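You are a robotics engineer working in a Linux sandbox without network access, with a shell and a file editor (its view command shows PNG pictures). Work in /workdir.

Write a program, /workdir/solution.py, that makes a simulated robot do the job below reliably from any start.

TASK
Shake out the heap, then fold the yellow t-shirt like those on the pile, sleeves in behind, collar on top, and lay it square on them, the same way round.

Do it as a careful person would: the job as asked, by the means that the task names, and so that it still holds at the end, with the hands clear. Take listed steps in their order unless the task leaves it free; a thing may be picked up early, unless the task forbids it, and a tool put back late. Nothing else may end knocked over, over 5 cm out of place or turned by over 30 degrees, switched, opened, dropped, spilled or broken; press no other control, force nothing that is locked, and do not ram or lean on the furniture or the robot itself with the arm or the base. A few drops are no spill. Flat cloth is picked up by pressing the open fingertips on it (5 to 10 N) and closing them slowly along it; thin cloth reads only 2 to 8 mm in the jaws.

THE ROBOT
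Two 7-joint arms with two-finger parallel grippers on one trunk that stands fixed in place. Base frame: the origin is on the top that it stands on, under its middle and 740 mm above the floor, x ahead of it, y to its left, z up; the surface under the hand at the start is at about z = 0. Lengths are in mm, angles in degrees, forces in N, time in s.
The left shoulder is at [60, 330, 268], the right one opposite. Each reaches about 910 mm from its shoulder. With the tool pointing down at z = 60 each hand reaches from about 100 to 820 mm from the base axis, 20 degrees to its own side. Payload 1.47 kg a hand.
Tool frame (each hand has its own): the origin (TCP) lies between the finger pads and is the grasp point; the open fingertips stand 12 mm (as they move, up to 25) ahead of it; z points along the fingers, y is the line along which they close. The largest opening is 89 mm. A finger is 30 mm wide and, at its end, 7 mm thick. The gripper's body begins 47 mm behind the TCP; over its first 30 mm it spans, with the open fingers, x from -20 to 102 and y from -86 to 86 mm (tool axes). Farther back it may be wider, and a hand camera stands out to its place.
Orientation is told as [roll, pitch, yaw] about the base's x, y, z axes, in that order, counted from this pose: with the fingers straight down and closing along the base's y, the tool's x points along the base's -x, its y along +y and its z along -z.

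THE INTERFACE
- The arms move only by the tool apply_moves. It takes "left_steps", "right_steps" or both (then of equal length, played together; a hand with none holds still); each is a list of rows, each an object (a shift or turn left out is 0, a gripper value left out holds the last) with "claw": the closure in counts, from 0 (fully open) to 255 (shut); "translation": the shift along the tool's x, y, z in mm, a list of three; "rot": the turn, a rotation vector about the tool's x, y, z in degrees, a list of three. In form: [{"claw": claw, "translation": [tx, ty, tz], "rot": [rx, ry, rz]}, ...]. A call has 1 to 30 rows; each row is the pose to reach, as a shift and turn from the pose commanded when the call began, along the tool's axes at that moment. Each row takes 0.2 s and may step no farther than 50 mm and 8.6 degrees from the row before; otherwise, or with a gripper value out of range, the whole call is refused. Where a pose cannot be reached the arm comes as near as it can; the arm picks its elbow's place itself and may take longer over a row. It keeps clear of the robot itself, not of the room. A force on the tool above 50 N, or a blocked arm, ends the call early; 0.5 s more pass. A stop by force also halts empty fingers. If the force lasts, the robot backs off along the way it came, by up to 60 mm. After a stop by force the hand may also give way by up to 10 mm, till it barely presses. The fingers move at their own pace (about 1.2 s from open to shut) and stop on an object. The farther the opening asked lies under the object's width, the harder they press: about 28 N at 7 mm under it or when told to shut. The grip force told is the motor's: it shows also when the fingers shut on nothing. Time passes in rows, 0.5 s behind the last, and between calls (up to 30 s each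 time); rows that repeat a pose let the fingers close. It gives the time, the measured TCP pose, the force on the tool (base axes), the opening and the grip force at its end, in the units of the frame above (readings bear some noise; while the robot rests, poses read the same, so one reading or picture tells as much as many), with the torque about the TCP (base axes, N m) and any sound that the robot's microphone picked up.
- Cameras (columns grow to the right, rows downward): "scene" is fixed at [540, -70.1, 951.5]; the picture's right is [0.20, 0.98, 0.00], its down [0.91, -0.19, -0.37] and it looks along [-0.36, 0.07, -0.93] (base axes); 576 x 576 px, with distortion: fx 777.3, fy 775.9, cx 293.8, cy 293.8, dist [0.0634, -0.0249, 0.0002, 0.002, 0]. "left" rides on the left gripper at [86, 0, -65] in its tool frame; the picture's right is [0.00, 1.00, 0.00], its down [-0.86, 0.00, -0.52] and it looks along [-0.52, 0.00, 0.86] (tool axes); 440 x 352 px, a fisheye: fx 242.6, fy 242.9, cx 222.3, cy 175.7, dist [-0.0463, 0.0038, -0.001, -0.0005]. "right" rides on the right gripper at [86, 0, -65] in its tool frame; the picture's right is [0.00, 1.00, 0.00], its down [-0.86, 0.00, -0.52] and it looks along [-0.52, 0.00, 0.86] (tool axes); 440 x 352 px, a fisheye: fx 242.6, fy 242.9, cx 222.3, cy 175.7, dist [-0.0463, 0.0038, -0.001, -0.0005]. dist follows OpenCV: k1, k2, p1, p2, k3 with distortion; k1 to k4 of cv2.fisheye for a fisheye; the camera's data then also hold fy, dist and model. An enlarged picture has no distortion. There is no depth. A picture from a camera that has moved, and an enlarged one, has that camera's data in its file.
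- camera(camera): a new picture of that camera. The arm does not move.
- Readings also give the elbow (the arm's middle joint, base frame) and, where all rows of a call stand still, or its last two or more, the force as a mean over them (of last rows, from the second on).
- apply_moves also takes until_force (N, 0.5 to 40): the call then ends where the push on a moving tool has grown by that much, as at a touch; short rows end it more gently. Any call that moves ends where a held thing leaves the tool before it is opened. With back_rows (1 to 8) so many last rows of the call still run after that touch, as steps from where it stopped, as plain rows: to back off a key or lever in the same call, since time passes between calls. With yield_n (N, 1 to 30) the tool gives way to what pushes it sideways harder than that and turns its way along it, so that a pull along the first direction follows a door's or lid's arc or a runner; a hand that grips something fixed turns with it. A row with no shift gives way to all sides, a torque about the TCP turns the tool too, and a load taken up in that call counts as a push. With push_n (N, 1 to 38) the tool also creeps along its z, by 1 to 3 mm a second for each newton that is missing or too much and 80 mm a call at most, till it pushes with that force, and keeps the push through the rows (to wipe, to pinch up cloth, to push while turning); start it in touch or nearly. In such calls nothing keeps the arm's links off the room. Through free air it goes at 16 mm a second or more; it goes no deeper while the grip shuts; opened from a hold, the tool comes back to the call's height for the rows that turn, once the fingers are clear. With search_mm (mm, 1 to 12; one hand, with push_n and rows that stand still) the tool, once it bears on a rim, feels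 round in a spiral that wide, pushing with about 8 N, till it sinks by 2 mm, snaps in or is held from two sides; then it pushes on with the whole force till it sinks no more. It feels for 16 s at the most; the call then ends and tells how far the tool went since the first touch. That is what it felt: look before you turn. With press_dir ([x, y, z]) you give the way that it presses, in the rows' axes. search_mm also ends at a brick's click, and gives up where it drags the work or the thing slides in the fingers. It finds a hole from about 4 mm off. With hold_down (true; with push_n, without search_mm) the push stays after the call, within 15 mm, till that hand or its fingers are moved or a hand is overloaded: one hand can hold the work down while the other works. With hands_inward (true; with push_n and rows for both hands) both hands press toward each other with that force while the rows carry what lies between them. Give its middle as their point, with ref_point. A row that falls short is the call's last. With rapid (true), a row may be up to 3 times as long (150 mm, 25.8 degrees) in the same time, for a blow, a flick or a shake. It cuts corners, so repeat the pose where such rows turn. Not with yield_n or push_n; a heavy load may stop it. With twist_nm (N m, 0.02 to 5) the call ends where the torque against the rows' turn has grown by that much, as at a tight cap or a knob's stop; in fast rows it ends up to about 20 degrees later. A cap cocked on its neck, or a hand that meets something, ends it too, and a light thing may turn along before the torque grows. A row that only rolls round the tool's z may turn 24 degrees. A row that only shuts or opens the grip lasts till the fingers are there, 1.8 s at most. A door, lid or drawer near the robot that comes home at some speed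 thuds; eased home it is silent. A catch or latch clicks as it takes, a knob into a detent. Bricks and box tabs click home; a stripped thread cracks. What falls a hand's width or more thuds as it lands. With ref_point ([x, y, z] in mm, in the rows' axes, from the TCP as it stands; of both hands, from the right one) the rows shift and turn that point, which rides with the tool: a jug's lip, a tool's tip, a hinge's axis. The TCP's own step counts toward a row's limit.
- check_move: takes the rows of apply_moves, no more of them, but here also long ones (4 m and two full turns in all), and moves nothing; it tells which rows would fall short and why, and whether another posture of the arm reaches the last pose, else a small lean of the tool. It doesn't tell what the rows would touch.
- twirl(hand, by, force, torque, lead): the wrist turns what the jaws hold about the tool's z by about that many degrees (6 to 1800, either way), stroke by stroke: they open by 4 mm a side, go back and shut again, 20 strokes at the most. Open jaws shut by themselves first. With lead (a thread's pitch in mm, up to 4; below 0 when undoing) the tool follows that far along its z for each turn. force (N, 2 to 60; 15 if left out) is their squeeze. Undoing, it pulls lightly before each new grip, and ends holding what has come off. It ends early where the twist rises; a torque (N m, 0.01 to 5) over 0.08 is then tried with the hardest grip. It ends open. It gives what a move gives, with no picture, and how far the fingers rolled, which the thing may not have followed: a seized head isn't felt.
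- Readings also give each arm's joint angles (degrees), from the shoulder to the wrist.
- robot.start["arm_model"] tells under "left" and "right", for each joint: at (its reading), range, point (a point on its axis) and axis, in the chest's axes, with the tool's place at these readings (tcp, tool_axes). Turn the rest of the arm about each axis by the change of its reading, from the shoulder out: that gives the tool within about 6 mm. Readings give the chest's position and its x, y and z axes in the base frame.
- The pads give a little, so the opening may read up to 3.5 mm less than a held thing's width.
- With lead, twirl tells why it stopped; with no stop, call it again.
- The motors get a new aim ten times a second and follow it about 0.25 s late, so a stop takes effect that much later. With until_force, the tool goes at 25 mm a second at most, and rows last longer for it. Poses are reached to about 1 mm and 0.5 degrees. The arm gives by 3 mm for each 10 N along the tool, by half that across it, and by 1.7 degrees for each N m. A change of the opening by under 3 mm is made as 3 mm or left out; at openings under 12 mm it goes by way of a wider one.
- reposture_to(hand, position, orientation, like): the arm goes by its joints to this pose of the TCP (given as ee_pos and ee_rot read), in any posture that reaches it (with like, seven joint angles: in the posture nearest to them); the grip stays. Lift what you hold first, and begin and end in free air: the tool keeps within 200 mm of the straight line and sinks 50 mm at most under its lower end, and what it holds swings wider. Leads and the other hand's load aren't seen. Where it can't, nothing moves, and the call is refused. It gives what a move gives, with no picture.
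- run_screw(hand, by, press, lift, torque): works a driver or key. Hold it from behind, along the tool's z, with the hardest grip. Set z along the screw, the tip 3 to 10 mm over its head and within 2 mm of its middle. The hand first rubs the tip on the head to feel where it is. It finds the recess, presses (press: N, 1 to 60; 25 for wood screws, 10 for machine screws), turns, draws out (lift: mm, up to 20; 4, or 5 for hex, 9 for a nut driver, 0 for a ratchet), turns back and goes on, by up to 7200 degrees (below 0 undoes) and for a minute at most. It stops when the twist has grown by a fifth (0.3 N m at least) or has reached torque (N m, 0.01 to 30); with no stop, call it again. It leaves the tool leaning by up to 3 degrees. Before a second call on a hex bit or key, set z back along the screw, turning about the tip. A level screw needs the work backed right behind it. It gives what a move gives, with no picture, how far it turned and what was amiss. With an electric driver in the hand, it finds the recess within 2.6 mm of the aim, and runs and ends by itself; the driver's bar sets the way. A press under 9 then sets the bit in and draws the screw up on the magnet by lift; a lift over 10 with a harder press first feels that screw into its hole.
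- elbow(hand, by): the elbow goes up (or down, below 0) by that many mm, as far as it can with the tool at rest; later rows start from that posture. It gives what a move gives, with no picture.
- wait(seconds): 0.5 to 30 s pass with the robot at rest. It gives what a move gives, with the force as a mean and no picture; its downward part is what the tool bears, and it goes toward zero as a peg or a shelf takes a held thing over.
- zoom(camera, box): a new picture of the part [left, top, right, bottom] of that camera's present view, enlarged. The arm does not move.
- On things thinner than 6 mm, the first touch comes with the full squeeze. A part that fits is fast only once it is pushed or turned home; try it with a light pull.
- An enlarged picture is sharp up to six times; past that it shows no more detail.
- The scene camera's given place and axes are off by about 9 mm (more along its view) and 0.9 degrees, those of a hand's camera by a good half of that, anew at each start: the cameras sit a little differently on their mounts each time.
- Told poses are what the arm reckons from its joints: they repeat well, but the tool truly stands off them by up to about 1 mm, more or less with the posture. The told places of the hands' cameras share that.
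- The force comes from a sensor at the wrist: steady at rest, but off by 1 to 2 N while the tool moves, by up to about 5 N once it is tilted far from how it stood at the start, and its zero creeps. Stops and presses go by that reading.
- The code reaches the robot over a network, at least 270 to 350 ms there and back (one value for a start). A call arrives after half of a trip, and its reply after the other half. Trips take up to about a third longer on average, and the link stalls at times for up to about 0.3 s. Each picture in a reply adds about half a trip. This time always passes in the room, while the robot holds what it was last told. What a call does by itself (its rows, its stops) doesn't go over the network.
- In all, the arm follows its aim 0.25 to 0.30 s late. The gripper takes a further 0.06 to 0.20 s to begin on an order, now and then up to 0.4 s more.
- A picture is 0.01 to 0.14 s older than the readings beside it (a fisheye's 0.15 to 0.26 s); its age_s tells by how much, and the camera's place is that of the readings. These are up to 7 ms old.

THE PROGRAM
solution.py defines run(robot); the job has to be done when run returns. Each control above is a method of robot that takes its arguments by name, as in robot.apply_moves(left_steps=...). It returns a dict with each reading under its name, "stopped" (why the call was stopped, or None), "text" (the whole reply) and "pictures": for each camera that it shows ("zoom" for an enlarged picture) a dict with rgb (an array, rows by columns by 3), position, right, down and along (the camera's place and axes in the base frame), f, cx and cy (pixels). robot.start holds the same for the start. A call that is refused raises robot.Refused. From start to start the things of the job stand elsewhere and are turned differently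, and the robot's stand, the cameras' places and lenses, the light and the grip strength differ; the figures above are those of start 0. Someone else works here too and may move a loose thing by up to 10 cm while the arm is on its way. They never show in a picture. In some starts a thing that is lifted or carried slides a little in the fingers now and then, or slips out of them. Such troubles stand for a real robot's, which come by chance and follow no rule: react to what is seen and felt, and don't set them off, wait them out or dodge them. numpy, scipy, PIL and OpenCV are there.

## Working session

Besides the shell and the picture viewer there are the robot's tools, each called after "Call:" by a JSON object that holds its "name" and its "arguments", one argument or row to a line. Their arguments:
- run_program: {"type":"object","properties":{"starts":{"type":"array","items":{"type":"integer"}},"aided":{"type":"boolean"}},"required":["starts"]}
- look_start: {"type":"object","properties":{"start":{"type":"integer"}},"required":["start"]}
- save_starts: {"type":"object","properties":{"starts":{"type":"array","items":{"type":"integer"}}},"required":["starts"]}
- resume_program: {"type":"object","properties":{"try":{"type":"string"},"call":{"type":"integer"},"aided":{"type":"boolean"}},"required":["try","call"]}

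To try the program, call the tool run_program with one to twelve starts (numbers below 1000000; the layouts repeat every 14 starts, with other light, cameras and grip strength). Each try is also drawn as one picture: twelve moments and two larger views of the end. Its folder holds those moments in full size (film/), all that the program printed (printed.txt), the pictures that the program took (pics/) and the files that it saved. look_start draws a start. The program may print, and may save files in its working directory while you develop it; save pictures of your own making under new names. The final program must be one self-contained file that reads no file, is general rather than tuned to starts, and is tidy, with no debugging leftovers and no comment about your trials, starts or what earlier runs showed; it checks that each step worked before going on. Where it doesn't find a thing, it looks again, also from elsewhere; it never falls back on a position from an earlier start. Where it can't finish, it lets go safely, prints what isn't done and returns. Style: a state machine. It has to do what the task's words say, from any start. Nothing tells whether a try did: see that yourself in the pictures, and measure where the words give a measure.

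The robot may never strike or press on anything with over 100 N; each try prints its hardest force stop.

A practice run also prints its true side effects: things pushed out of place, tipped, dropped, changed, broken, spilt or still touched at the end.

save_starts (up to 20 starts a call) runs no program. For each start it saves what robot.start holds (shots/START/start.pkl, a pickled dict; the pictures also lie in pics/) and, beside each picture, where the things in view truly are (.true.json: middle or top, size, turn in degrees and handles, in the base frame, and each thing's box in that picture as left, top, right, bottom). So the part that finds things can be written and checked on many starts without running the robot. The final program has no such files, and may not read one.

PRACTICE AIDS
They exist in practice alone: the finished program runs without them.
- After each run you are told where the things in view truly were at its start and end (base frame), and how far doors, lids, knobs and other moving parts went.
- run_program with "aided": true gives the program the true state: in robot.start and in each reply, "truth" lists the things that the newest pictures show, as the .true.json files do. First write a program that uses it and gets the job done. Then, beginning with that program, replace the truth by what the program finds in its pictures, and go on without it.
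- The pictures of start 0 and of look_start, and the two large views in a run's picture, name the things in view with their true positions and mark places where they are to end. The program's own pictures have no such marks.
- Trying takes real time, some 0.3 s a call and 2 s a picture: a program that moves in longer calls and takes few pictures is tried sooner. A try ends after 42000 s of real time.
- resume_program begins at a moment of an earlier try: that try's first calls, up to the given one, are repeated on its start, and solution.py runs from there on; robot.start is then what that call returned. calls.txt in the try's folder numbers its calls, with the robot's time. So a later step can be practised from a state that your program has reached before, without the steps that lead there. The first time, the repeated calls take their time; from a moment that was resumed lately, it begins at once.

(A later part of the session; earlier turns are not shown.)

```bash
cd /workdir && cat src/p3_task.py | sed -n 1,520p
```

```text
# ---------------------------------------------------------------------------------------------
# The job: a state machine. Each state returns the next one.

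VIEW_BOX = [60, 0, 380, 270]    # the part of a hand camera's picture that the fingers leave free
CLOTH_TOP = 4.0
PILE_RIM = 6.0                  # the pile's rounded rim, which its outline leaves out
COLLAR_RIM = 4.0                # and so much more where the collars lie
JAWS = 42.0                     # opening with which a pinch begins
BITE = 25.0                     # how far inside an edge the inner finger lands
CUFF_OUT = 45.0                 # how far outside the line of the shirt's side a sleeve is held to fold it in
RIM = 6.0                       # what an outline adds to the cloth's true width
LOOP = 8.0                      # cloth that a fold's bend takes up
FLAP_LEAN = 30.0
FLAP_END = 22.0                 # height at which a side is let go
HALF_END = 34.0                 # and the hem
TRAIL_HEIGHTS = [0, 45, 70, 100, 142, 200, 280, 340]    # a hand that drags cloth at such a height ...
TRAIL_GAINS = [0, 10, 22, 42, 75, 127, 200, 258]        # ... draws it so much farther than on the table
HANG = 485.0                    # height of the hands when the shirt is shaken
SIDE_HANG = 440.0
STRETCH = 25.0                  # how much the cloth gives when it is drawn taut
SIDE_SLACK = 12.0
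HEM_TURN = -75.0                # how the hand at the hem's corner turns to hold the shirt by its side
EXTRA_WIDTHS = {"left": 2.0, "right": -13.0}    # the hem is folded narrower, so that it stays hidden
FLAP_ERRORS = {"left": -1.0, "right": 4.0}          # by how much each hand folds in too little
TWISTED_ERRORS = {"left": 24.0, "right": -36.0}     # that turn winds some of the hem round the fingers
CARRY_INSET = 32.0              # how far inside its sides the folded shirt is held
CARRY_BITE, CARRY_JAWS = 40.0, 64.0
ALL_LAYERS = 4.8                # the least opening of a hand that holds the folded shirt
PULL = 15.0
CARRY_Z = 3.5
DROP = ((0, 35), (35, 85), (100, 125))
SWING = (1.3, 50)
MID = -25
MOST_DRAPES = 5
MOST_STEPS = 120

HEAPED, LAID, CROSSWISE, ONE_SIDE_FOLDED, SIDES_FOLDED, FOLDED = range(6)


@dataclass
class Grip:
    """A pinch: the inner finger lands on the spot, the outer one sweeps in from the way outward."""
    spot: object
    out: object
    jaws: float = JAWS
    z: float = 0.3
    yaw: float = 0.0
    loop: float = 20.0      # cloth that a fold takes up, in its bend and under the fingertips
    twist: float = 0.0      # how the hand turns during a fold
    lean: float = FLAP_LEAN     # and how it leans at the end
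    smooths: bool = True    # whether the opened fingers stroke the edge flat after a fold


def turned_yaws(grips, across):
    """The hands' yaws once they have turned the line from the right grip to the left one to a way."""
    turn = angle_between(grips["left"].spot - grips["right"].spot, across)
    return {hand: grip.yaw + turn for hand, grip in grips.items()}


def pinch_legs(grips):
    """Press the open fingertips on the cloth and close them slowly along it."""
    legs = [Leg({h: Aim(g.spot + g.out * g.jaws / 2, g.z + z, g.yaw, level=True) for h, g in grips.items()},
                {h: g.jaws for h, g in grips.items()}) for z in (110, 22)]
    for i, share in enumerate([1, 0.75, 0.5, 0.25, 0, 0, 0]):
        aims = {}
        for hand, grip in grips.items():
            opening = share * grip.jaws
            drawn_back = np.interp(opening, [0, 8, 19, 33, 47, 61], [0.6, 0, -0.3, 0.1, 1.3, 3.9])
            xy = grip.spot + grip.out * (opening / 2 + 0.6 * (i == 5))
            aims[hand] = Aim(xy, grip.z - drawn_back, grip.yaw, None)
        legs.append(Leg(aims, {h: share * g.jaws for h, g in grips.items()}, pace=8, rest=int(i == 0)))
    return legs


def parting_legs(aims, away=(0, 0), still=()):
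    """Open the fingers where they are and draw them off the cloth; some may only rise."""
    def leg(out, up, leans, **how):
        return Leg({h: Aim(a.xy + np.multiply(away, out * (h not in still)), a.z + up, a.yaw, leans(a))
                    for h, a in aims.items()}, **how)

    return [leg(0, 3, lambda aim: None, jaws={h: 40 for h in aims}, rest=2),
            leg(26, 16, lambda aim: aim.lean, pace=15), leg(28, 95, lambda aim: (0, 0))]


def fold_legs(grips, line, height):
    """Carry the grips over a line and let them go on its other side."""
    legs = []
    for angle in (40, 90, 135, 180):
        aims, share = {}, angle / 180
        for hand, grip in grips.items():
            radius = line.beyond(grip.spot)
            xy = grip.spot + line.normal * (radius * (np.cos(np.radians(angle)) - 1) + grip.loop * share)
            z = 0.75 * radius * np.sin(np.radians(angle)) + height * share
            aims[hand] = Aim(xy, z, grip.yaw + grip.twist * min(angle / 135, 1),
                             line.normal * grip.lean * max(2 * share - 1, 0))
        legs.append(Leg(aims, pace=28))
    return legs + parting_legs(legs[-1].aims, -line.normal, [h for h, g in grips.items() if not g.smooths])


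class Job:
    def __init__(self, robot):
        self.robot = robot
        self.arms = Arms(robot)
        self.errors = {hand: np.zeros(6) for hand in HANDS}
        self.edge = self.middle = self.fold_line = None
        self.pile = self.other_red = self.target = self.collar_way = self.width = self.length = None
        self.shirt = self.lay = None
        self.surveyed = False
        self.stage = HEAPED
        self.by_hem = False         # whether the hands are thought to hold the hem
        self.hang = 0.0             # how far the shirt is thought to hang down from them
        self.lifts = self.turns = 0
        self.flap_errors = dict(FLAP_ERRORS)
        self.twisted = False        # whether the hem is wound round the fingers that hold the shirt's side
        self.smooth = False         # whether the side by which it was taken lay smooth
        self.drape_error = np.array([-6.0, -3.0])   # how far from its aim a draped shirt comes to lie
        self.drapes = 0
        self.tried_tips = []
        self.setbacks = Counter()
        self.undone = "the table was not surveyed"

    def run(self):
        state = self.survey
        for _ in range(MOST_STEPS):
            if state is None:
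                break
            try:
                state = state()
            except (Setback, ValueError, self.robot.Refused) as setback:
                print(f"{state.__name__}: {str(setback).splitlines()[0]}")
                self.setbacks[state.__name__] += 1
                if self.setbacks[state.__name__] % 3 == 0:
                    self.stage = HEAPED
                state = self.break_free if state == self.let_go else self.let_go
        else:
            with suppress(Setback, self.robot.Refused):
                self.let_go()
        print(f"Not done: {self.undone}." if self.undone else "The shirt lies folded on the pile.")

    # Looking

    def picture(self, hand):
        return self.robot.zoom(camera=hand, box=VIEW_BOX)["pictures"]["zoom"]

    def see(self, hand, height=CLOTH_TOP):
        return View(remounted(self.picture(hand), self.errors[hand]), self.arms.frame, height)

    def lookout(self, shift=0, height=440):
        return Aim((max(self.edge - 210, 215), self.middle + shift), height, 180, (15, 0))

    def aside(self, hand, clear_of=None):
        """Where an idle hand waits, out of the view and away from a place."""
        away = 370 if clear_of is None else max(370, SIDE[hand] * (clear_of[1] - self.middle) + 330)
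        x = max(self.edge - 30, self.arms.arm[hand].shoulder[0] + 220)
        return Aim((x, self.middle + SIDE[hand] * away), 330, 180)

    def travel(self, aims, jaws=None):
        """Move both hands through the air: together or one after the other, whichever is clearer."""
        ways = [[Leg(aims, jaws or {})]]
        if len(aims) == 2 and not self.arms.keeps(ways[0], 12):
            for hand in HANDS:
                ways.append([Leg({hand: aims[hand]}, jaws or {}), Leg({OTHER[hand]: aims[OTHER[hand]]})])
                ways.append([Leg({hand: self.aside(hand)}, jaws or {})]
                            + [Leg({h: aims[h]}) for h in (OTHER[hand], hand)])
            ways = [self.arms.best(ways, lambda legs: legs, -5) or ways[0]]
        self.arms.move(ways[0])

    def stand_back(self):
        """Bring the left camera over the work and the right hand out of its view."""
        aims = {"left": self.lookout(10), "right": self.aside("right")}
        self.travel(aims, {hand: 89 for hand in HANDS})
        for hand in HANDS:
            self.arms.settle(hand, self.arms.pose[hand])

    def look_at_pile(self, height=PILE_TOP):
        centre = self.pile.centre
        self.travel({"left": self.aside("left"),
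                     "right": Aim(centre + [40, 0], 340, self.arms.easy_yaw("right", centre), (8, 0))},
                    {"right": 89})
        return self.see("right", height)

    def note_pile(self, view):
        pile = view.pile()
        if pile is not None:
            self.pile = self.arms.pile = pile
            self.other_red = view.red_beside(pile)
            self.collar_way = view.collar_way(pile)[0]
            self.target = pile.centre + self.collar_way * COLLAR_RIM / 2
            self.length = np.ptp(pile.points @ self.collar_way) + 2 * PILE_RIM + COLLAR_RIM
            self.width = np.ptp(pile.points @ leftward(self.collar_way)) + 2 * PILE_RIM
        return pile is not None

    def lay_out(self):
        """Choose the free part of the table on which the shirt is spread and folded."""
        self.middle = max(self.pile.points[:, 1].max() + 250,
                          min(MID, 1.2 * (self.arms.arm["left"].shoulder[1] - 330)))
        self.fold_line = float(np.interp(self.edge, [400, 450, 500], [110, 146, 175]))

    @property
    def half_shirt(self):
        return HEM_PER_WIDTH * self.width / 2

    # Handling cloth

    def tip_grip(self, tip):
        spot = tip.xy - 36 * tip.way
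        return Grip(spot, tip.way, 50, PILE_TOP + CARRY_Z if self.pile.outside(spot) < 0 else Grip.z)

    def sleeve_grip(self, shape, side, up, most=0.0):
        """The grip on a sleeve's upper edge, up to some way outside the line of the shirt's side."""
        top, sign = (shape.points @ up).max(), side.normal @ leftward(up)
        for outside in np.arange(most, -26, -4):
            line = side.shifted(outside)
            reach = shape.reach(up, [sign * line.level, sign * (line.level + 12)])
            spot = line.meet(Line(up, reach[0] - BITE - 2))
            if reach.min() > top - 120 and spot[0] < self.edge - 5 and self.pile.outside(spot) > 45:
                loose = min(CUFF_OUT - outside, 32)     # a longer loose cuff is drawn and turned in more
                return Grip(spot, up, loop=49 - 0.6 * loose, twist=-70 - 0.6 * loose, smooths=False)
        return None

    def far_side_grips(self, sleeve_out):
        """The grips on the far sleeve, and on the far side as near to the hem as there is cloth."""
        lay = self.lay
        across = lay.far.shifted(-BITE).meet(lay.hem.shifted(-19)) @ lay.axis + np.arange(0, 60, 6)
        across = across[np.argmax(self.shirt.reach(lay.out, across - 10) > lay.far.level - 18)]
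        spot = lay.axis * across + lay.out * (self.shirt.reach(lay.out, across)[0] - BITE)
        return {"left": self.sleeve_grip(self.shirt, lay.sleeve_seam, lay.axis, sleeve_out),
                "right": Grip(spot, lay.out)}

    def choose_grips(self, pairings, legs_of, least=0):
        """Of some ways to share out grips, and the two yaws of each hand, the easiest for the arms."""
        options = []
        for grips in (p for p in pairings if all(p.values())):
            choices = [self.arms.yaws(h, g.spot, g.out) for h, g in grips.items()]
            for yaws in itertools.product(*choices):
                options.append({h: replace(g, yaw=yaw) for (h, g), yaw in zip(grips.items(), yaws)})
        return self.arms.best(options, lambda grips: pinch_legs(grips) + legs_of(grips), least)

    def pinch(self, grips):
        if grips is None:
            raise Setback("the cloth is out of reach")
        self.arms.move(pinch_legs(grips))
        self.check_hold(grips)

    def holds(self, hand):
        return self.arms.jaws[hand] == 0 and 0.9 < self.arms.opening(hand) < 30

    def check_hold(self, hands):
        for hand in hands:
            if not self.holds(hand):
                raise Setback(f"the {hand} hand holds no cloth")

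    def release(self, hands, away=(0, 0)):
        poses = {h: self.arms.pose[h] for h in hands}
        self.arms.move(parting_legs({h: Aim(p[:2], p[2], p[5]) for h, p in poses.items()}, away))

    def yaws(self):
        return {hand: self.arms.pose[hand][5] for hand in HANDS}

    def pair(self, x, z, span, yaws, lean=(0, 0), shift=0, **leg):
        """A leg that holds the hands abreast; x and z are one value, or one for each hand."""
        return Leg({h: Aim((x, self.middle + shift + SIDE[h] * span / 2), z, yaws[h], lean)
                    for h, x, z in zip(HANDS, np.broadcast_to(x, 2), np.broadcast_to(z, 2))}, **leg)

    def lift_legs(self, grips, height):
        """Raise two grips and bring them abreast, turning the cloth between them as needed."""
        left, right = (grips[h].spot for h in HANDS)
        span, turn = min(np.linalg.norm(left - right), 320), angle_between(left - right, (0, 1))
        centre = (left + right) / 4 + np.array([self.edge - 60, self.middle]) / 2
        across = heading(90 - turn / 2) * span / 2
        return [Leg({h: Aim(g.spot, g.z + 120, g.yaw) for h, g in grips.items()}),
                Leg({h: Aim(centre + SIDE[h] * across, 310, g.yaw + turn / 2) for h, g in grips.items()}),
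                self.pair(self.edge - 60, height, span - 15, turned_yaws(grips, (0, 1)))]

    def stretch(self, height, most):
        """Draw the hands apart till the cloth between them is taut; tells its length at ease."""
        self.check_hold(HANDS)
        if not self.arms.move([self.pair(self.edge - 60, height, most, self.yaws(), pace=8)], until_force=3):
            raise Setback("the cloth did not come taut")
        return self.arms.pose["left"][1] - self.arms.pose["right"][1] - STRETCH

    def shake(self, height, span):
        swings = [(0, 0), (90, -40), (-40, 0), (90, -40), (-40, 0), (0, 0)]
        legs = [self.pair(self.edge - 60 + x, height + z, span, self.yaws(), pace=140) for x, z in swings]
        legs[-1].rest = 2
        self.arms.move(legs, rapid=True)
        self.check_hold(HANDS)

    def drag_legs(self, height, span, yaws, flat_x, least_x, shift=0):
        """Hang the cloth over the table's edge and draw it smooth over that.

        It ends lying as if the hands had drawn it along the table to some x; they rise instead of
        coming nearer than the least x.
        """
        gain = np.maximum(np.subtract(least_x, flat_x), 10)
        return [self.pair(self.edge + 45, height - 60, span, yaws, shift=shift),
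                self.pair(self.edge + 45, 170, span, yaws, shift=shift),
                self.pair(self.edge - 90 + flat_x - np.max(flat_x), 80, span, yaws, shift=shift),
                self.pair(flat_x + gain, np.interp(gain, TRAIL_GAINS, TRAIL_HEIGHTS), span, yaws, shift=shift, pace=36)]

    def lay_legs(self, span, yaws, hang, least_x=180, shift=0, end_height=65):
        """Lay down a shirt that hangs some way down, so that its lower end lies flat on the table."""
        span = min(span, 440)
        legs = self.drag_legs(HANG, span, yaws, self.edge - hang, least_x, shift=shift)
        return legs + [self.pair(legs[-1].aims["left"].xy[0] + 10, end_height, span, yaws, shift=shift)]

    def hem_lay_legs(self, span, yaws):
        """The same for a shirt that hangs by its hem: its right sleeve is to lie clear of the pile."""
        return self.lay_legs(span, yaws, 470, shift=float(np.clip(40 - self.middle, 0, 40)), end_height=140)

    def side_lay_legs(self, span, yaws, errors, least_x=170):
        """Lay down the shirt that hangs by its side, and fold that side back over it."""
        flaps = np.array([self.half_shirt - BITE - (self.width + EXTRA_WIDTHS[h]) / 2 + errors[h] for h in HANDS])
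        legs = self.drag_legs(SIDE_HANG, span, yaws, self.fold_line - flaps, least_x)
        legs += [self.pair(self.fold_line + 14, 55, span - SIDE_SLACK / 2, yaws, (-FLAP_LEAN / 2, 0), pace=28),
                 self.pair(self.fold_line + flaps - LOOP, FLAP_END, span - SIDE_SLACK, yaws, (-FLAP_LEAN, 0), pace=20)]
        return legs + parting_legs(legs[-1].aims, (1, 0))

    # States

    def survey(self):
        """Find the table's far edge and the pile, and set the hands' cameras right."""
        arms = self.arms
        poses = {"left": np.array([320, 0, 420, 15, 0, 180.0]), "right": np.array([500, -380, 340, 0, 0, 180.0])}
        postures = {h: arms.arm[h].upright(poses[h]) for h in HANDS}
        first = max(HANDS, key=lambda h: min(arms.swing_gap(h, postures[h], arms.joints(OTHER[h])),
                                             arms.swing_gap(OTHER[h], postures[OTHER[h]], postures[h])))
        for hand in (first, OTHER[first]):
            arms.settle(hand, poses[hand])
        for shift in ((0, 0), (60, -90), (60, 110)):
            arms.move([Leg({h: Aim(p[:2] + shift, p[2], p[5], p[3:5]) for h, p in poses.items()})])
            shots = [(hand, self.picture(hand)) for hand in HANDS]
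            table = far_edge([View(picture, arms.frame, 0) for _, picture in shots])
            if table is not None:
                arms.set_room(*table, None)
                if any(self.note_pile(View(picture, arms.frame, PILE_TOP)) for _, picture in shots[::-1]):
                    break
                arms.set_room(0.0, None, None)
        else:
            self.undone = "the table's edge or the pile was not found"
            return None
        self.edge = table[1]
        self.lay_out()

        x, y = self.edge - 150, self.middle
        for hand, aim in (("left", Aim((x, y + 90), 330, 250, (0, 15))),
                          ("left", Aim((x, y + 40), 260, 110, (0, -12))),
                          ("right", Aim((x, y - 30), 380, 250, (5, 14))),
                          ("right", Aim((x, y - 30), 300, 160, (12, -4)))):
            self.travel({hand: aim, OTHER[hand]: self.aside(OTHER[hand])})
            shots.append((hand, self.picture(hand)))
        self.errors = mount_errors(shots, arms.frame, self.edge)
        angle, self.edge = far_edge([View(remounted(picture, self.errors[hand]), np.eye(3), 0)
                                     for hand, picture in shots]) or table
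        arms.set_room(angle, self.edge, self.pile)
        self.note_pile(self.look_at_pile())
        self.lay_out()
        self.surveyed = True
        return self.assess

    def assess(self):
        """Look at the shirt and take the next step that its shape allows."""
        self.undone = "the shirt is not folded and laid on the pile"
        self.stand_back()
        view = self.see("left")
        shirt = self.shirt = view.shirt()
        if shirt is None:
            return self.search
        if self.stage == HEAPED:
            return self.spread
        if self.stage == FOLDED and shirt.size.max() < self.length + 40 and shirt.fill > 0.8:
            return self.carry
        if np.ptp(shirt.points[:, 1]) > 1.65 * self.length:
            step = self.next_fold(view)
            if step:
                return step
        self.lifts += 1
        return self.take_edge if self.lifts % 7 or shirt.hem(2 * self.half_shirt) else self.spread

    def next_fold(self, view):
        """The step for a shirt that may lie along the table's edge, or None if it is not fit for any."""
        if self.stage >= SIDES_FOLDED:
            lay = self.lay = Crosswise(self.shirt, self.width, sides_folded=True)
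            if (max(lay.near.rough, lay.far.rough) < 14 and lay.beyond < 9 and lay.hem.rough < 20
                    and all(abs(lay.widths[h] - self.width - EXTRA_WIDTHS[h]) < 18 for h in HANDS)):
                return self.fold_in_half
        lay = self.lay = Crosswise(self.shirt, self.width)
        self.smooth = lay.far.rough < 10 and lay.hem.rough < 13 and lay.hem_skew < 10
        passable = self.stage > LAID and max(lay.far.rough, lay.hem.rough, lay.hem_skew) < 22 and lay.beyond < 130
        if not passable and not (self.smooth and 30 < lay.beyond < 115):
            return None
        if (self.stage == ONE_SIDE_FOLDED and self.smooth
                and abs(lay.widths["left"] - lay.collar - self.half_shirt - RIM) < 15):
            self.learn_flaps()
            if (lay.near.rough < 13 and lay.taper < 5 and abs(lay.collar - self.width / 2) < 12
                    and view.print_area(self.shirt) < 150):
                return self.fold_far_side
        self.turns += 1
        return self.turn_over if self.turns % 7 else None

    def search(self):
        """Look for the shirt on and round the pile, and then on the left."""
        self.stage = HEAPED
        self.shirt = self.look_at_pile(PILE_TOP / 2).shirt()
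        if self.shirt is None:
            self.travel({"left": replace(self.aside("left"), z=440), "right": self.lookout(-60)})
            self.shirt = self.see("left").shirt() or self.see("right").shirt()
        if self.shirt is None:
            self.undone = "the yellow shirt was not found"
            return None
        return self.spread

    def learn_flaps(self):
        """Note by how much the last fold of the near side has left each end of the shirt too wide."""
        for hand, width in self.lay.widths.items():
            excess = width - (self.half_shirt + (self.width + EXTRA_WIDTHS[hand]) / 2 + RIM)
            error = self.flap_errors[hand] + 0.35 * np.clip(excess, -15, 15)
            self.flap_errors[hand] = float(np.clip(error, -25, 25))

    def let_go(self):
        """Put down what the hands still hold, on the table, and open them."""
        arms = self.arms
        holding = [hand for hand in HANDS if self.holds(hand)]
        empty = [hand for hand in HANDS if hand not in holding and arms.pose[hand][2] < 130]
        if empty:
            self.release(empty)
        if any(arms.pose[h][2] > 170 for h in holding):
            self.stage = HEAPED
            if len(holding) == 1:
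                self.travel({OTHER[holding[0]]: self.aside(OTHER[holding[0]])})
            spots = {h: self.middle + SIDE[h] * 110 * (len(holding) - 1) for h in holding}
            arms.move([Leg({h: Aim((x, spots[h]), z, arms.pose[h][5]) for h in holding})
                       for x, z in ((self.edge - 40, HANG), (self.edge - 130, HANG), (self.edge - 260, 80))])
        if holding:
            self.release(holding)
        return self.assess if self.surveyed else self.survey

    def break_free(self):
        """Open the hands where they are, and bring each one aside by whatever way is clear."""
        arms = self.arms
        self.stage = HEAPED
        arms.move([Leg(jaws={hand: 45 for hand in HANDS}, rest=2)])
        for hand in HANDS:
            pose = arms.pose[hand]
            with suppress(Setback):
                arms.move([Leg({hand: Aim(pose[:2], max(pose[2], 200), pose[5])})])
        for hand in 2 * HANDS if self.surveyed else ():
            aim = self.aside(hand)
            arms.settle(hand, np.r_[aim.xy, aim.z, 0, 0, aim.yaw])
        return self.let_go

    def spread(self):
        """Draw the heap out by one tip, and take the other end too."""
        arms, x = self.arms, self.edge - 170

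        def trail_legs(grips):
            (hand, grip), = grips.items()
            over = (grip.spot + self.shirt.centre) / 2
            stops = [(grip.spot, grip.z + 130), (over, grip.z + 270), ((x, self.middle - SIDE[hand] * 60), 520),
                     ((x, self.middle - SIDE[hand] * 80), 400), ((x, self.middle + SIDE[hand] * 230), 120)]
            return [Leg({hand: Aim(xy, z, grip.yaw)}) for xy, z in stops]

        tips = [t for t in self.shirt.tips() if t.xy[0] < self.edge + 5]
        tips.sort(key=lambda t: sum(np.linalg.norm(t.xy - old) < 30 for old in self.tried_tips))
        for tip, hand in itertools.product(tips, HANDS):
            other = OTHER[hand]
            if not arms.keeps([Leg({other: self.aside(other, tip.xy)})], -5):
                continue
            self.travel({other: self.aside(other, tip.xy)})
            first = self.choose_grips([{hand: self.tip_grip(tip)}], trail_legs)
            if first:
                self.tried_tips.append(tip.xy)
                break
        else:
            raise Setback("no tip of the shirt is within reach")
        self.pinch(first)
        self.stage = HEAPED
        arms.move(trail_legs(first))
        self.check_hold(first)

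        self.travel({other: self.lookout(-SIDE[hand] * 130, 400)}, {other: 89})
        trail = self.see(other).shirt()
        if trail is None:
            raise Setback("the shirt's loose end is not in view")

        def lift_legs(grips):
            yaws = {hand: first[hand].yaw, other: grips[other].yaw}
            return [Leg({other: Aim(grips[other].spot, 120, yaws[other])}), self.pair(self.edge - 60, HANG, 280, yaws)]

        second = self.choose_grips(
            [{other: self.tip_grip(trail.end((0, -SIDE[hand])))}],
            lambda grips: lift_legs(grips)
            + self.lay_legs(440, {hand: first[hand].yaw, other: grips[other].yaw}, 330), -5)
        self.pinch(second)
        arms.move(lift_legs(second))
        self.by_hem, self.hang = False, 330
        return self.shake_out

    def edge_grips(self):
        """Pairs of grips by which to lift the shirt, the best first, and whether they are the hem's."""
        hem, neck = self.shirt.hem(2 * self.half_shirt), self.shirt.far_neck()
        if hem:
            along = leftward(hem.out)
            yield [Grip(tip.xy - BITE * way - 19 * hem.out, way)
                   for tip, way in ((hem.left, along), (hem.right, -along))], True
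        if neck:
            ends = [self.sleeve_grip(self.shirt, neck.side_line(side, self.half_shirt), neck.up) for side in (1, -1)]
            if all(ends):
                yield ends, False
        for edge in self.shirt.free_edges()[:3]:
            yield [self.tip_grip(edge.left), self.tip_grip(edge.right)], False

    def take_edge(self):
        """Lift the shirt by the corners of its hem or, while that is hidden, of another edge."""
        for ends, by_hem in self.edge_grips():
            def legs_of(grips):
                yaws, legs = turned_yaws(grips, (0, 1)), self.lift_legs(grips, HANG)
                if not by_hem:
                    return legs + self.lay_legs(440, yaws, 420)
```

```bash
cd /workdir && sed -n 520,750p src/p3_task.py
```

```text
                    return legs + self.lay_legs(440, yaws, 420)
                legs += self.hem_lay_legs(2 * (self.half_shirt - BITE), yaws)
                return legs + [Leg({"right": replace(legs[-1].aims["right"], yaw=yaws["right"] + HEM_TURN)})]

            ends.sort(key=lambda grip: -grip.spot[1])
            pairings = [ends] if unit(ends[0].spot - ends[1].spot)[1] > 0.5 else [ends, ends[::-1]]
            grips = self.choose_grips([dict(zip(HANDS, p)) for p in pairings], legs_of, 0 if by_hem else 5)
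            if grips:
                self.pinch(grips)
                self.arms.move(self.lift_legs(grips, HANG))
                self.by_hem, self.hang = by_hem, 490
                return self.shake_out
        return self.spread

    def shake_out(self):
        """Stretch the hanging shirt, shake it and lay it down."""
        span = self.stretch(HANG, 620)
        self.shake(HANG, span)
        self.stage = LAID
        if self.by_hem and abs(span - 2 * (self.half_shirt - BITE)) < 45:
            self.arms.move(self.hem_lay_legs(span, self.yaws()))
            self.release(["left"])
            self.lifts = self.turns = 0
            return self.take_sleeve
        hang = min(self.hang, np.interp(span, [380, 470], [490, 420]))
        clear = float(np.clip(self.pile.points[:, 1].max() + 300 - self.middle, 0, 50))
        for shift, least_x in itertools.product((clear, 0), (120, 150, 180)):
            legs = self.lay_legs(span, self.yaws(), hang, least_x, shift)
            if self.arms.keeps(legs, 10):
                break
        self.arms.move(legs)
        self.release(HANDS)
        return self.assess

    def take_sleeve(self):
        """While the right hand holds the hem's corner, the left one takes the sleeve on that side."""
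        corner, hem_yaw = self.arms.pose["right"][:2], self.yaws()["right"]

        def yaws_of(grips):
            return {"left": grips["left"].yaw + 90, "right": hem_yaw + HEM_TURN}

        def turn_legs(grips):
            yaws = yaws_of(grips)
            return [Leg({"left": Aim(grips["left"].spot, 130, yaws["left"] - 90)}),
                    Leg({"left": Aim((self.edge - 30, self.middle + 30), 330, yaws["left"] - 45),
                         "right": Aim((max(self.edge - 230, 240), self.middle - 190), 310, yaws["right"])}),
                    self.pair(self.edge - 60, SIDE_HANG, 330, yaws)]

        misses = 0
        for room in ((0, 0), (-45, 0), (-80, -20), (-100, -60), (-40, -110), (20, -145)):
            if any(room):
                leg = Leg({"right": Aim(corner + room, 140 + 0.5 * min(room[0], 0), hem_yaw)})
                if not self.arms.keeps([leg], 0):
                    continue
                self.arms.move([leg])
            self.check_hold(["right"])
            self.travel({"left": self.lookout(60)}, {"left": 89})
            top = self.see("left").shirt()
            neck = top and top.far_neck()
            if neck is None:
                raise Setback("the collar is not seen")
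            if neck.xy[0] < self.edge - 95 and not any(room):
                raise Setback("the shirt has not come to lie flat")
            sleeve = self.sleeve_grip(top, neck.side_line(-1, self.half_shirt), neck.up, -12 * misses)
            grips = self.choose_grips([{"left": sleeve}], lambda grips: turn_legs(grips)
                                      + self.side_lay_legs(360, yaws_of(grips), TWISTED_ERRORS))
            if grips:
                self.arms.move(pinch_legs(grips))
                if self.holds("left"):
                    self.arms.move(turn_legs(grips))
                    self.twisted, self.smooth = True, False
                    return self.lay_and_fold_near_side
                self.release(["left"])
                misses += 1
        raise Setback("the sleeve cannot be pinched")

    def turn_over(self):
        """Take the shirt by its far side, to lay it down again with the other face up."""
        def yaws_of(grips):
            return {h: g.yaw - bearing(self.lay.out) for h, g in grips.items()}

        def lift_legs(grips):
            return [Leg({h: Aim(g.spot, 120, g.yaw) for h, g in grips.items()}),
                    self.pair(self.edge - 60, SIDE_HANG, 330, yaws_of(grips))]

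        grips = self.choose_grips([self.far_side_grips(0)], lambda grips: lift_legs(grips)
                                  + self.side_lay_legs(360, yaws_of(grips), self.flap_errors))
        self.pinch(grips)
        self.arms.move(lift_legs(grips))
        self.twisted = False
        return self.lay_and_fold_near_side

    def lay_and_fold_near_side(self):
        """Draw the shirt that hangs by its side onto the table, and fold that side back over it."""
        span = self.stretch(SIDE_HANG, 460)
        self.shake(SIDE_HANG, span)
        errors, least_x = TWISTED_ERRORS if self.twisted else self.flap_errors, [170, 170]
        for i in range(2):
            for x in range(70, 171, 10):
                least_x[i] = x
                legs = self.side_lay_legs(span, self.yaws(), errors, least_x)
                if self.arms.keeps(legs[:4], 10):
                    break
        self.arms.move(legs[:4])
        self.check_hold(HANDS)
        self.arms.move(legs[4:])
        self.stage = ONE_SIDE_FOLDED if self.smooth else CROSSWISE
        return self.assess

    def fold_far_side(self):
        """Fold the far side and its sleeve onto the back, so that the collar lies in the middle."""
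        lay = self.lay
        widths = {h: self.width + EXTRA_WIDTHS[h] for h in HANDS}
        widths["left"] = np.clip(2 * lay.collar, widths["left"] - 5, widths["left"] + 5)
        left, right = (lay.near.shifted(-widths[h] - LOOP).meet(lay.ends[h]) for h in HANDS)
        normal = leftward(unit(right - left))
        line = Line(normal, left @ normal)
        grips = self.choose_grips([self.far_side_grips(CUFF_OUT)], lambda grips: fold_legs(grips, line, FLAP_END))
        self.pinch(grips)
        self.stage = SIDES_FOLDED
        self.arms.move(fold_legs(grips, line, FLAP_END))
        return self.assess

    def fold_in_half(self):
        """Fold the hem up onto the shoulders."""
        lay = self.lay
        line = Line(-lay.axis, max(lay.length / 2, self.length) - 9 - lay.top)
        ends = [lay.hem.meet(side.shifted(-26)) for side in (lay.near, lay.far)]
        bite = BITE + np.clip(40 - self.pile.outside(np.array(ends)).min(), 0, 12)
        for smooths, lean, least in ((True, FLAP_LEAN, 3), (True, 15, 3), (False, 15, 2), (False, 0, -2), (False, 0, -8)):
            near, far = (Grip(end + bite * lay.axis, -lay.axis, z=1, lean=lean) for end in ends)
            near.smooths, far.smooths = smooths, least > 0
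            grips = self.choose_grips([{"left": far, "right": near}, {"left": near, "right": far}],
                                      lambda grips: fold_legs(grips, line, HALF_END), least)
            if grips:
                break
        self.pinch(grips)
        self.stage = FOLDED
        self.arms.move(fold_legs(grips, line, HALF_END))
        return self.assess

    def carry(self):
        """Bring the folded shirt from the table onto the pile."""
        self.undone = "the folded shirt is not on the pile"
        self.note_pile(self.look_at_pile())
        self.stand_back()
        self.drape(Packet(self.see("left").shirt() or self.shirt, (0, 1)), 0)
        return self.inspect

    def lay_again(self):
        """Lift the shirt that lies askew on the pile, and drape it once more."""
        self.stand_back()
        self.drape(Packet(self.shirt, self.collar_way), PILE_TOP)
        return self.inspect

    def inspect(self):
        """Check the shirt on the pile; it is laid again if it lies off, and folded anew if it is not neat."""
        view = self.look_at_pile(PILE_TOP + 12)
        shirt = self.shirt = view.shirt()
        self.stage = HEAPED
        self.drapes += 1
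        if shirt is None:
            return self.assess
        packet, axes = Packet(shirt, self.collar_way), np.array([self.collar_way, leftward(self.collar_way)])
        size = np.array([self.length, self.width]) + RIM
        spread = (shirt.points - self.target) @ axes.T
        edges = np.array([spread.min(0) + size / 2, spread.max(0) - size / 2])
        neat = (np.abs(size - (packet.length, packet.width)).max() < 22 and packet.rough < 12
                and shirt.fill > 0.84 and view.print_area(shirt) > 600)
        square = np.abs(edges).max() < 20 and abs(angle_between(packet.way, self.collar_way)) < 7
        if neat and square and view.pile_beside(shirt, self.other_red) < 25:
            self.undone = None
            return None
        self.undone = f"the shirt on the pile is not {'square on it' if neat else 'neat'}"
        if self.drapes == MOST_DRAPES:
            return None
        if neat and not square:
            self.drape_error += 0.7 * edges.mean(0) @ axes
            return self.lay_again
        return self.spread

    def drape(self, packet, height):
        """Lift a folded shirt by the ends of its fold and drape it on the pile, collar first."""
        ends = [Grip(packet.fold.shifted(-CARRY_BITE).meet(side.shifted(-CARRY_INSET)), packet.fold.normal,
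                     CARRY_JAWS, height + CARRY_Z) for side in packet.sides]
        ends = dict(zip(HANDS, ends[::-1] if height else ends))
        for short in range(20, 160, 15):
            grips = self.choose_grips([ends], lambda grips: sum(self.carry_legs(grips, packet.length, short), []), 2)
            if grips:
                break
        self.pinch(grips)
        if min(self.arms.opening(hand) for hand in HANDS) < ALL_LAYERS:
            raise Setback("a hand has not caught all layers of the folded shirt")
        bring, lay = self.carry_legs(grips, packet.length, short)
        self.stage = HEAPED
        self.arms.move(bring)
        self.check_hold(HANDS)
        self.arms.move(lay, rapid=True)

    def carry_legs(self, grips, length, short):
        """The legs that bring the hanging packet over the pile, and those that drape it there.

        The hands stop some way short of the pile's collar edge; a swing sends the collar on to it.
        """
        left, right = (grips[h].spot for h in HANDS)
        origin, forward = (left + right) / 2, -self.collar_way
        turn = angle_between(left - right, leftward(forward))
        hang = length - CARRY_BITE + PULL
        high, swing = PILE_TOP + hang - PULL + 38, min(SWING[0] * short + SWING[1], 180)
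        start = self.target - self.drape_error + forward * (short - length / 2 - PULL)

        def abreast(centre, z, share=1.0, lean=0, **leg):
            return Leg({h: Aim(centre + turned(g.spot - origin, share * turn), z, g.yaw + share * turn, -forward * lean)
                        for h, g in grips.items()}, **leg)

        wait = start + forward * swing
        via = np.array([max(origin[0], wait[0]) + 30, origin[1]])
        bring = [abreast(origin, grips["right"].z + 90, 0, pace=25), abreast(via, high, 0, pace=30)]
        bring += [abreast(via + share * 0.6 * (wait - via) * [0, 1], high, share, pace=30) for share in (1 / 3, 2 / 3, 1)]
        bring += [abreast(wait, high, pace=25, rest=6)]
        drape = [abreast(start + forward * out, z, pace=148) for out, z in (
            (swing / 2, high), (0, high), *((out, high - down) for out, down in DROP))]
        drape += [abreast(start + forward * (hang - short - 12), PILE_TOP + 55, lean=15, pace=22),
                  abreast(start + forward * (hang - short), PILE_TOP + 16, lean=FLAP_LEAN, pace=15)]
        return bring, drape + parting_legs(drape[-1].aims, forward)


def run(robot):
    Job(robot).run()
```

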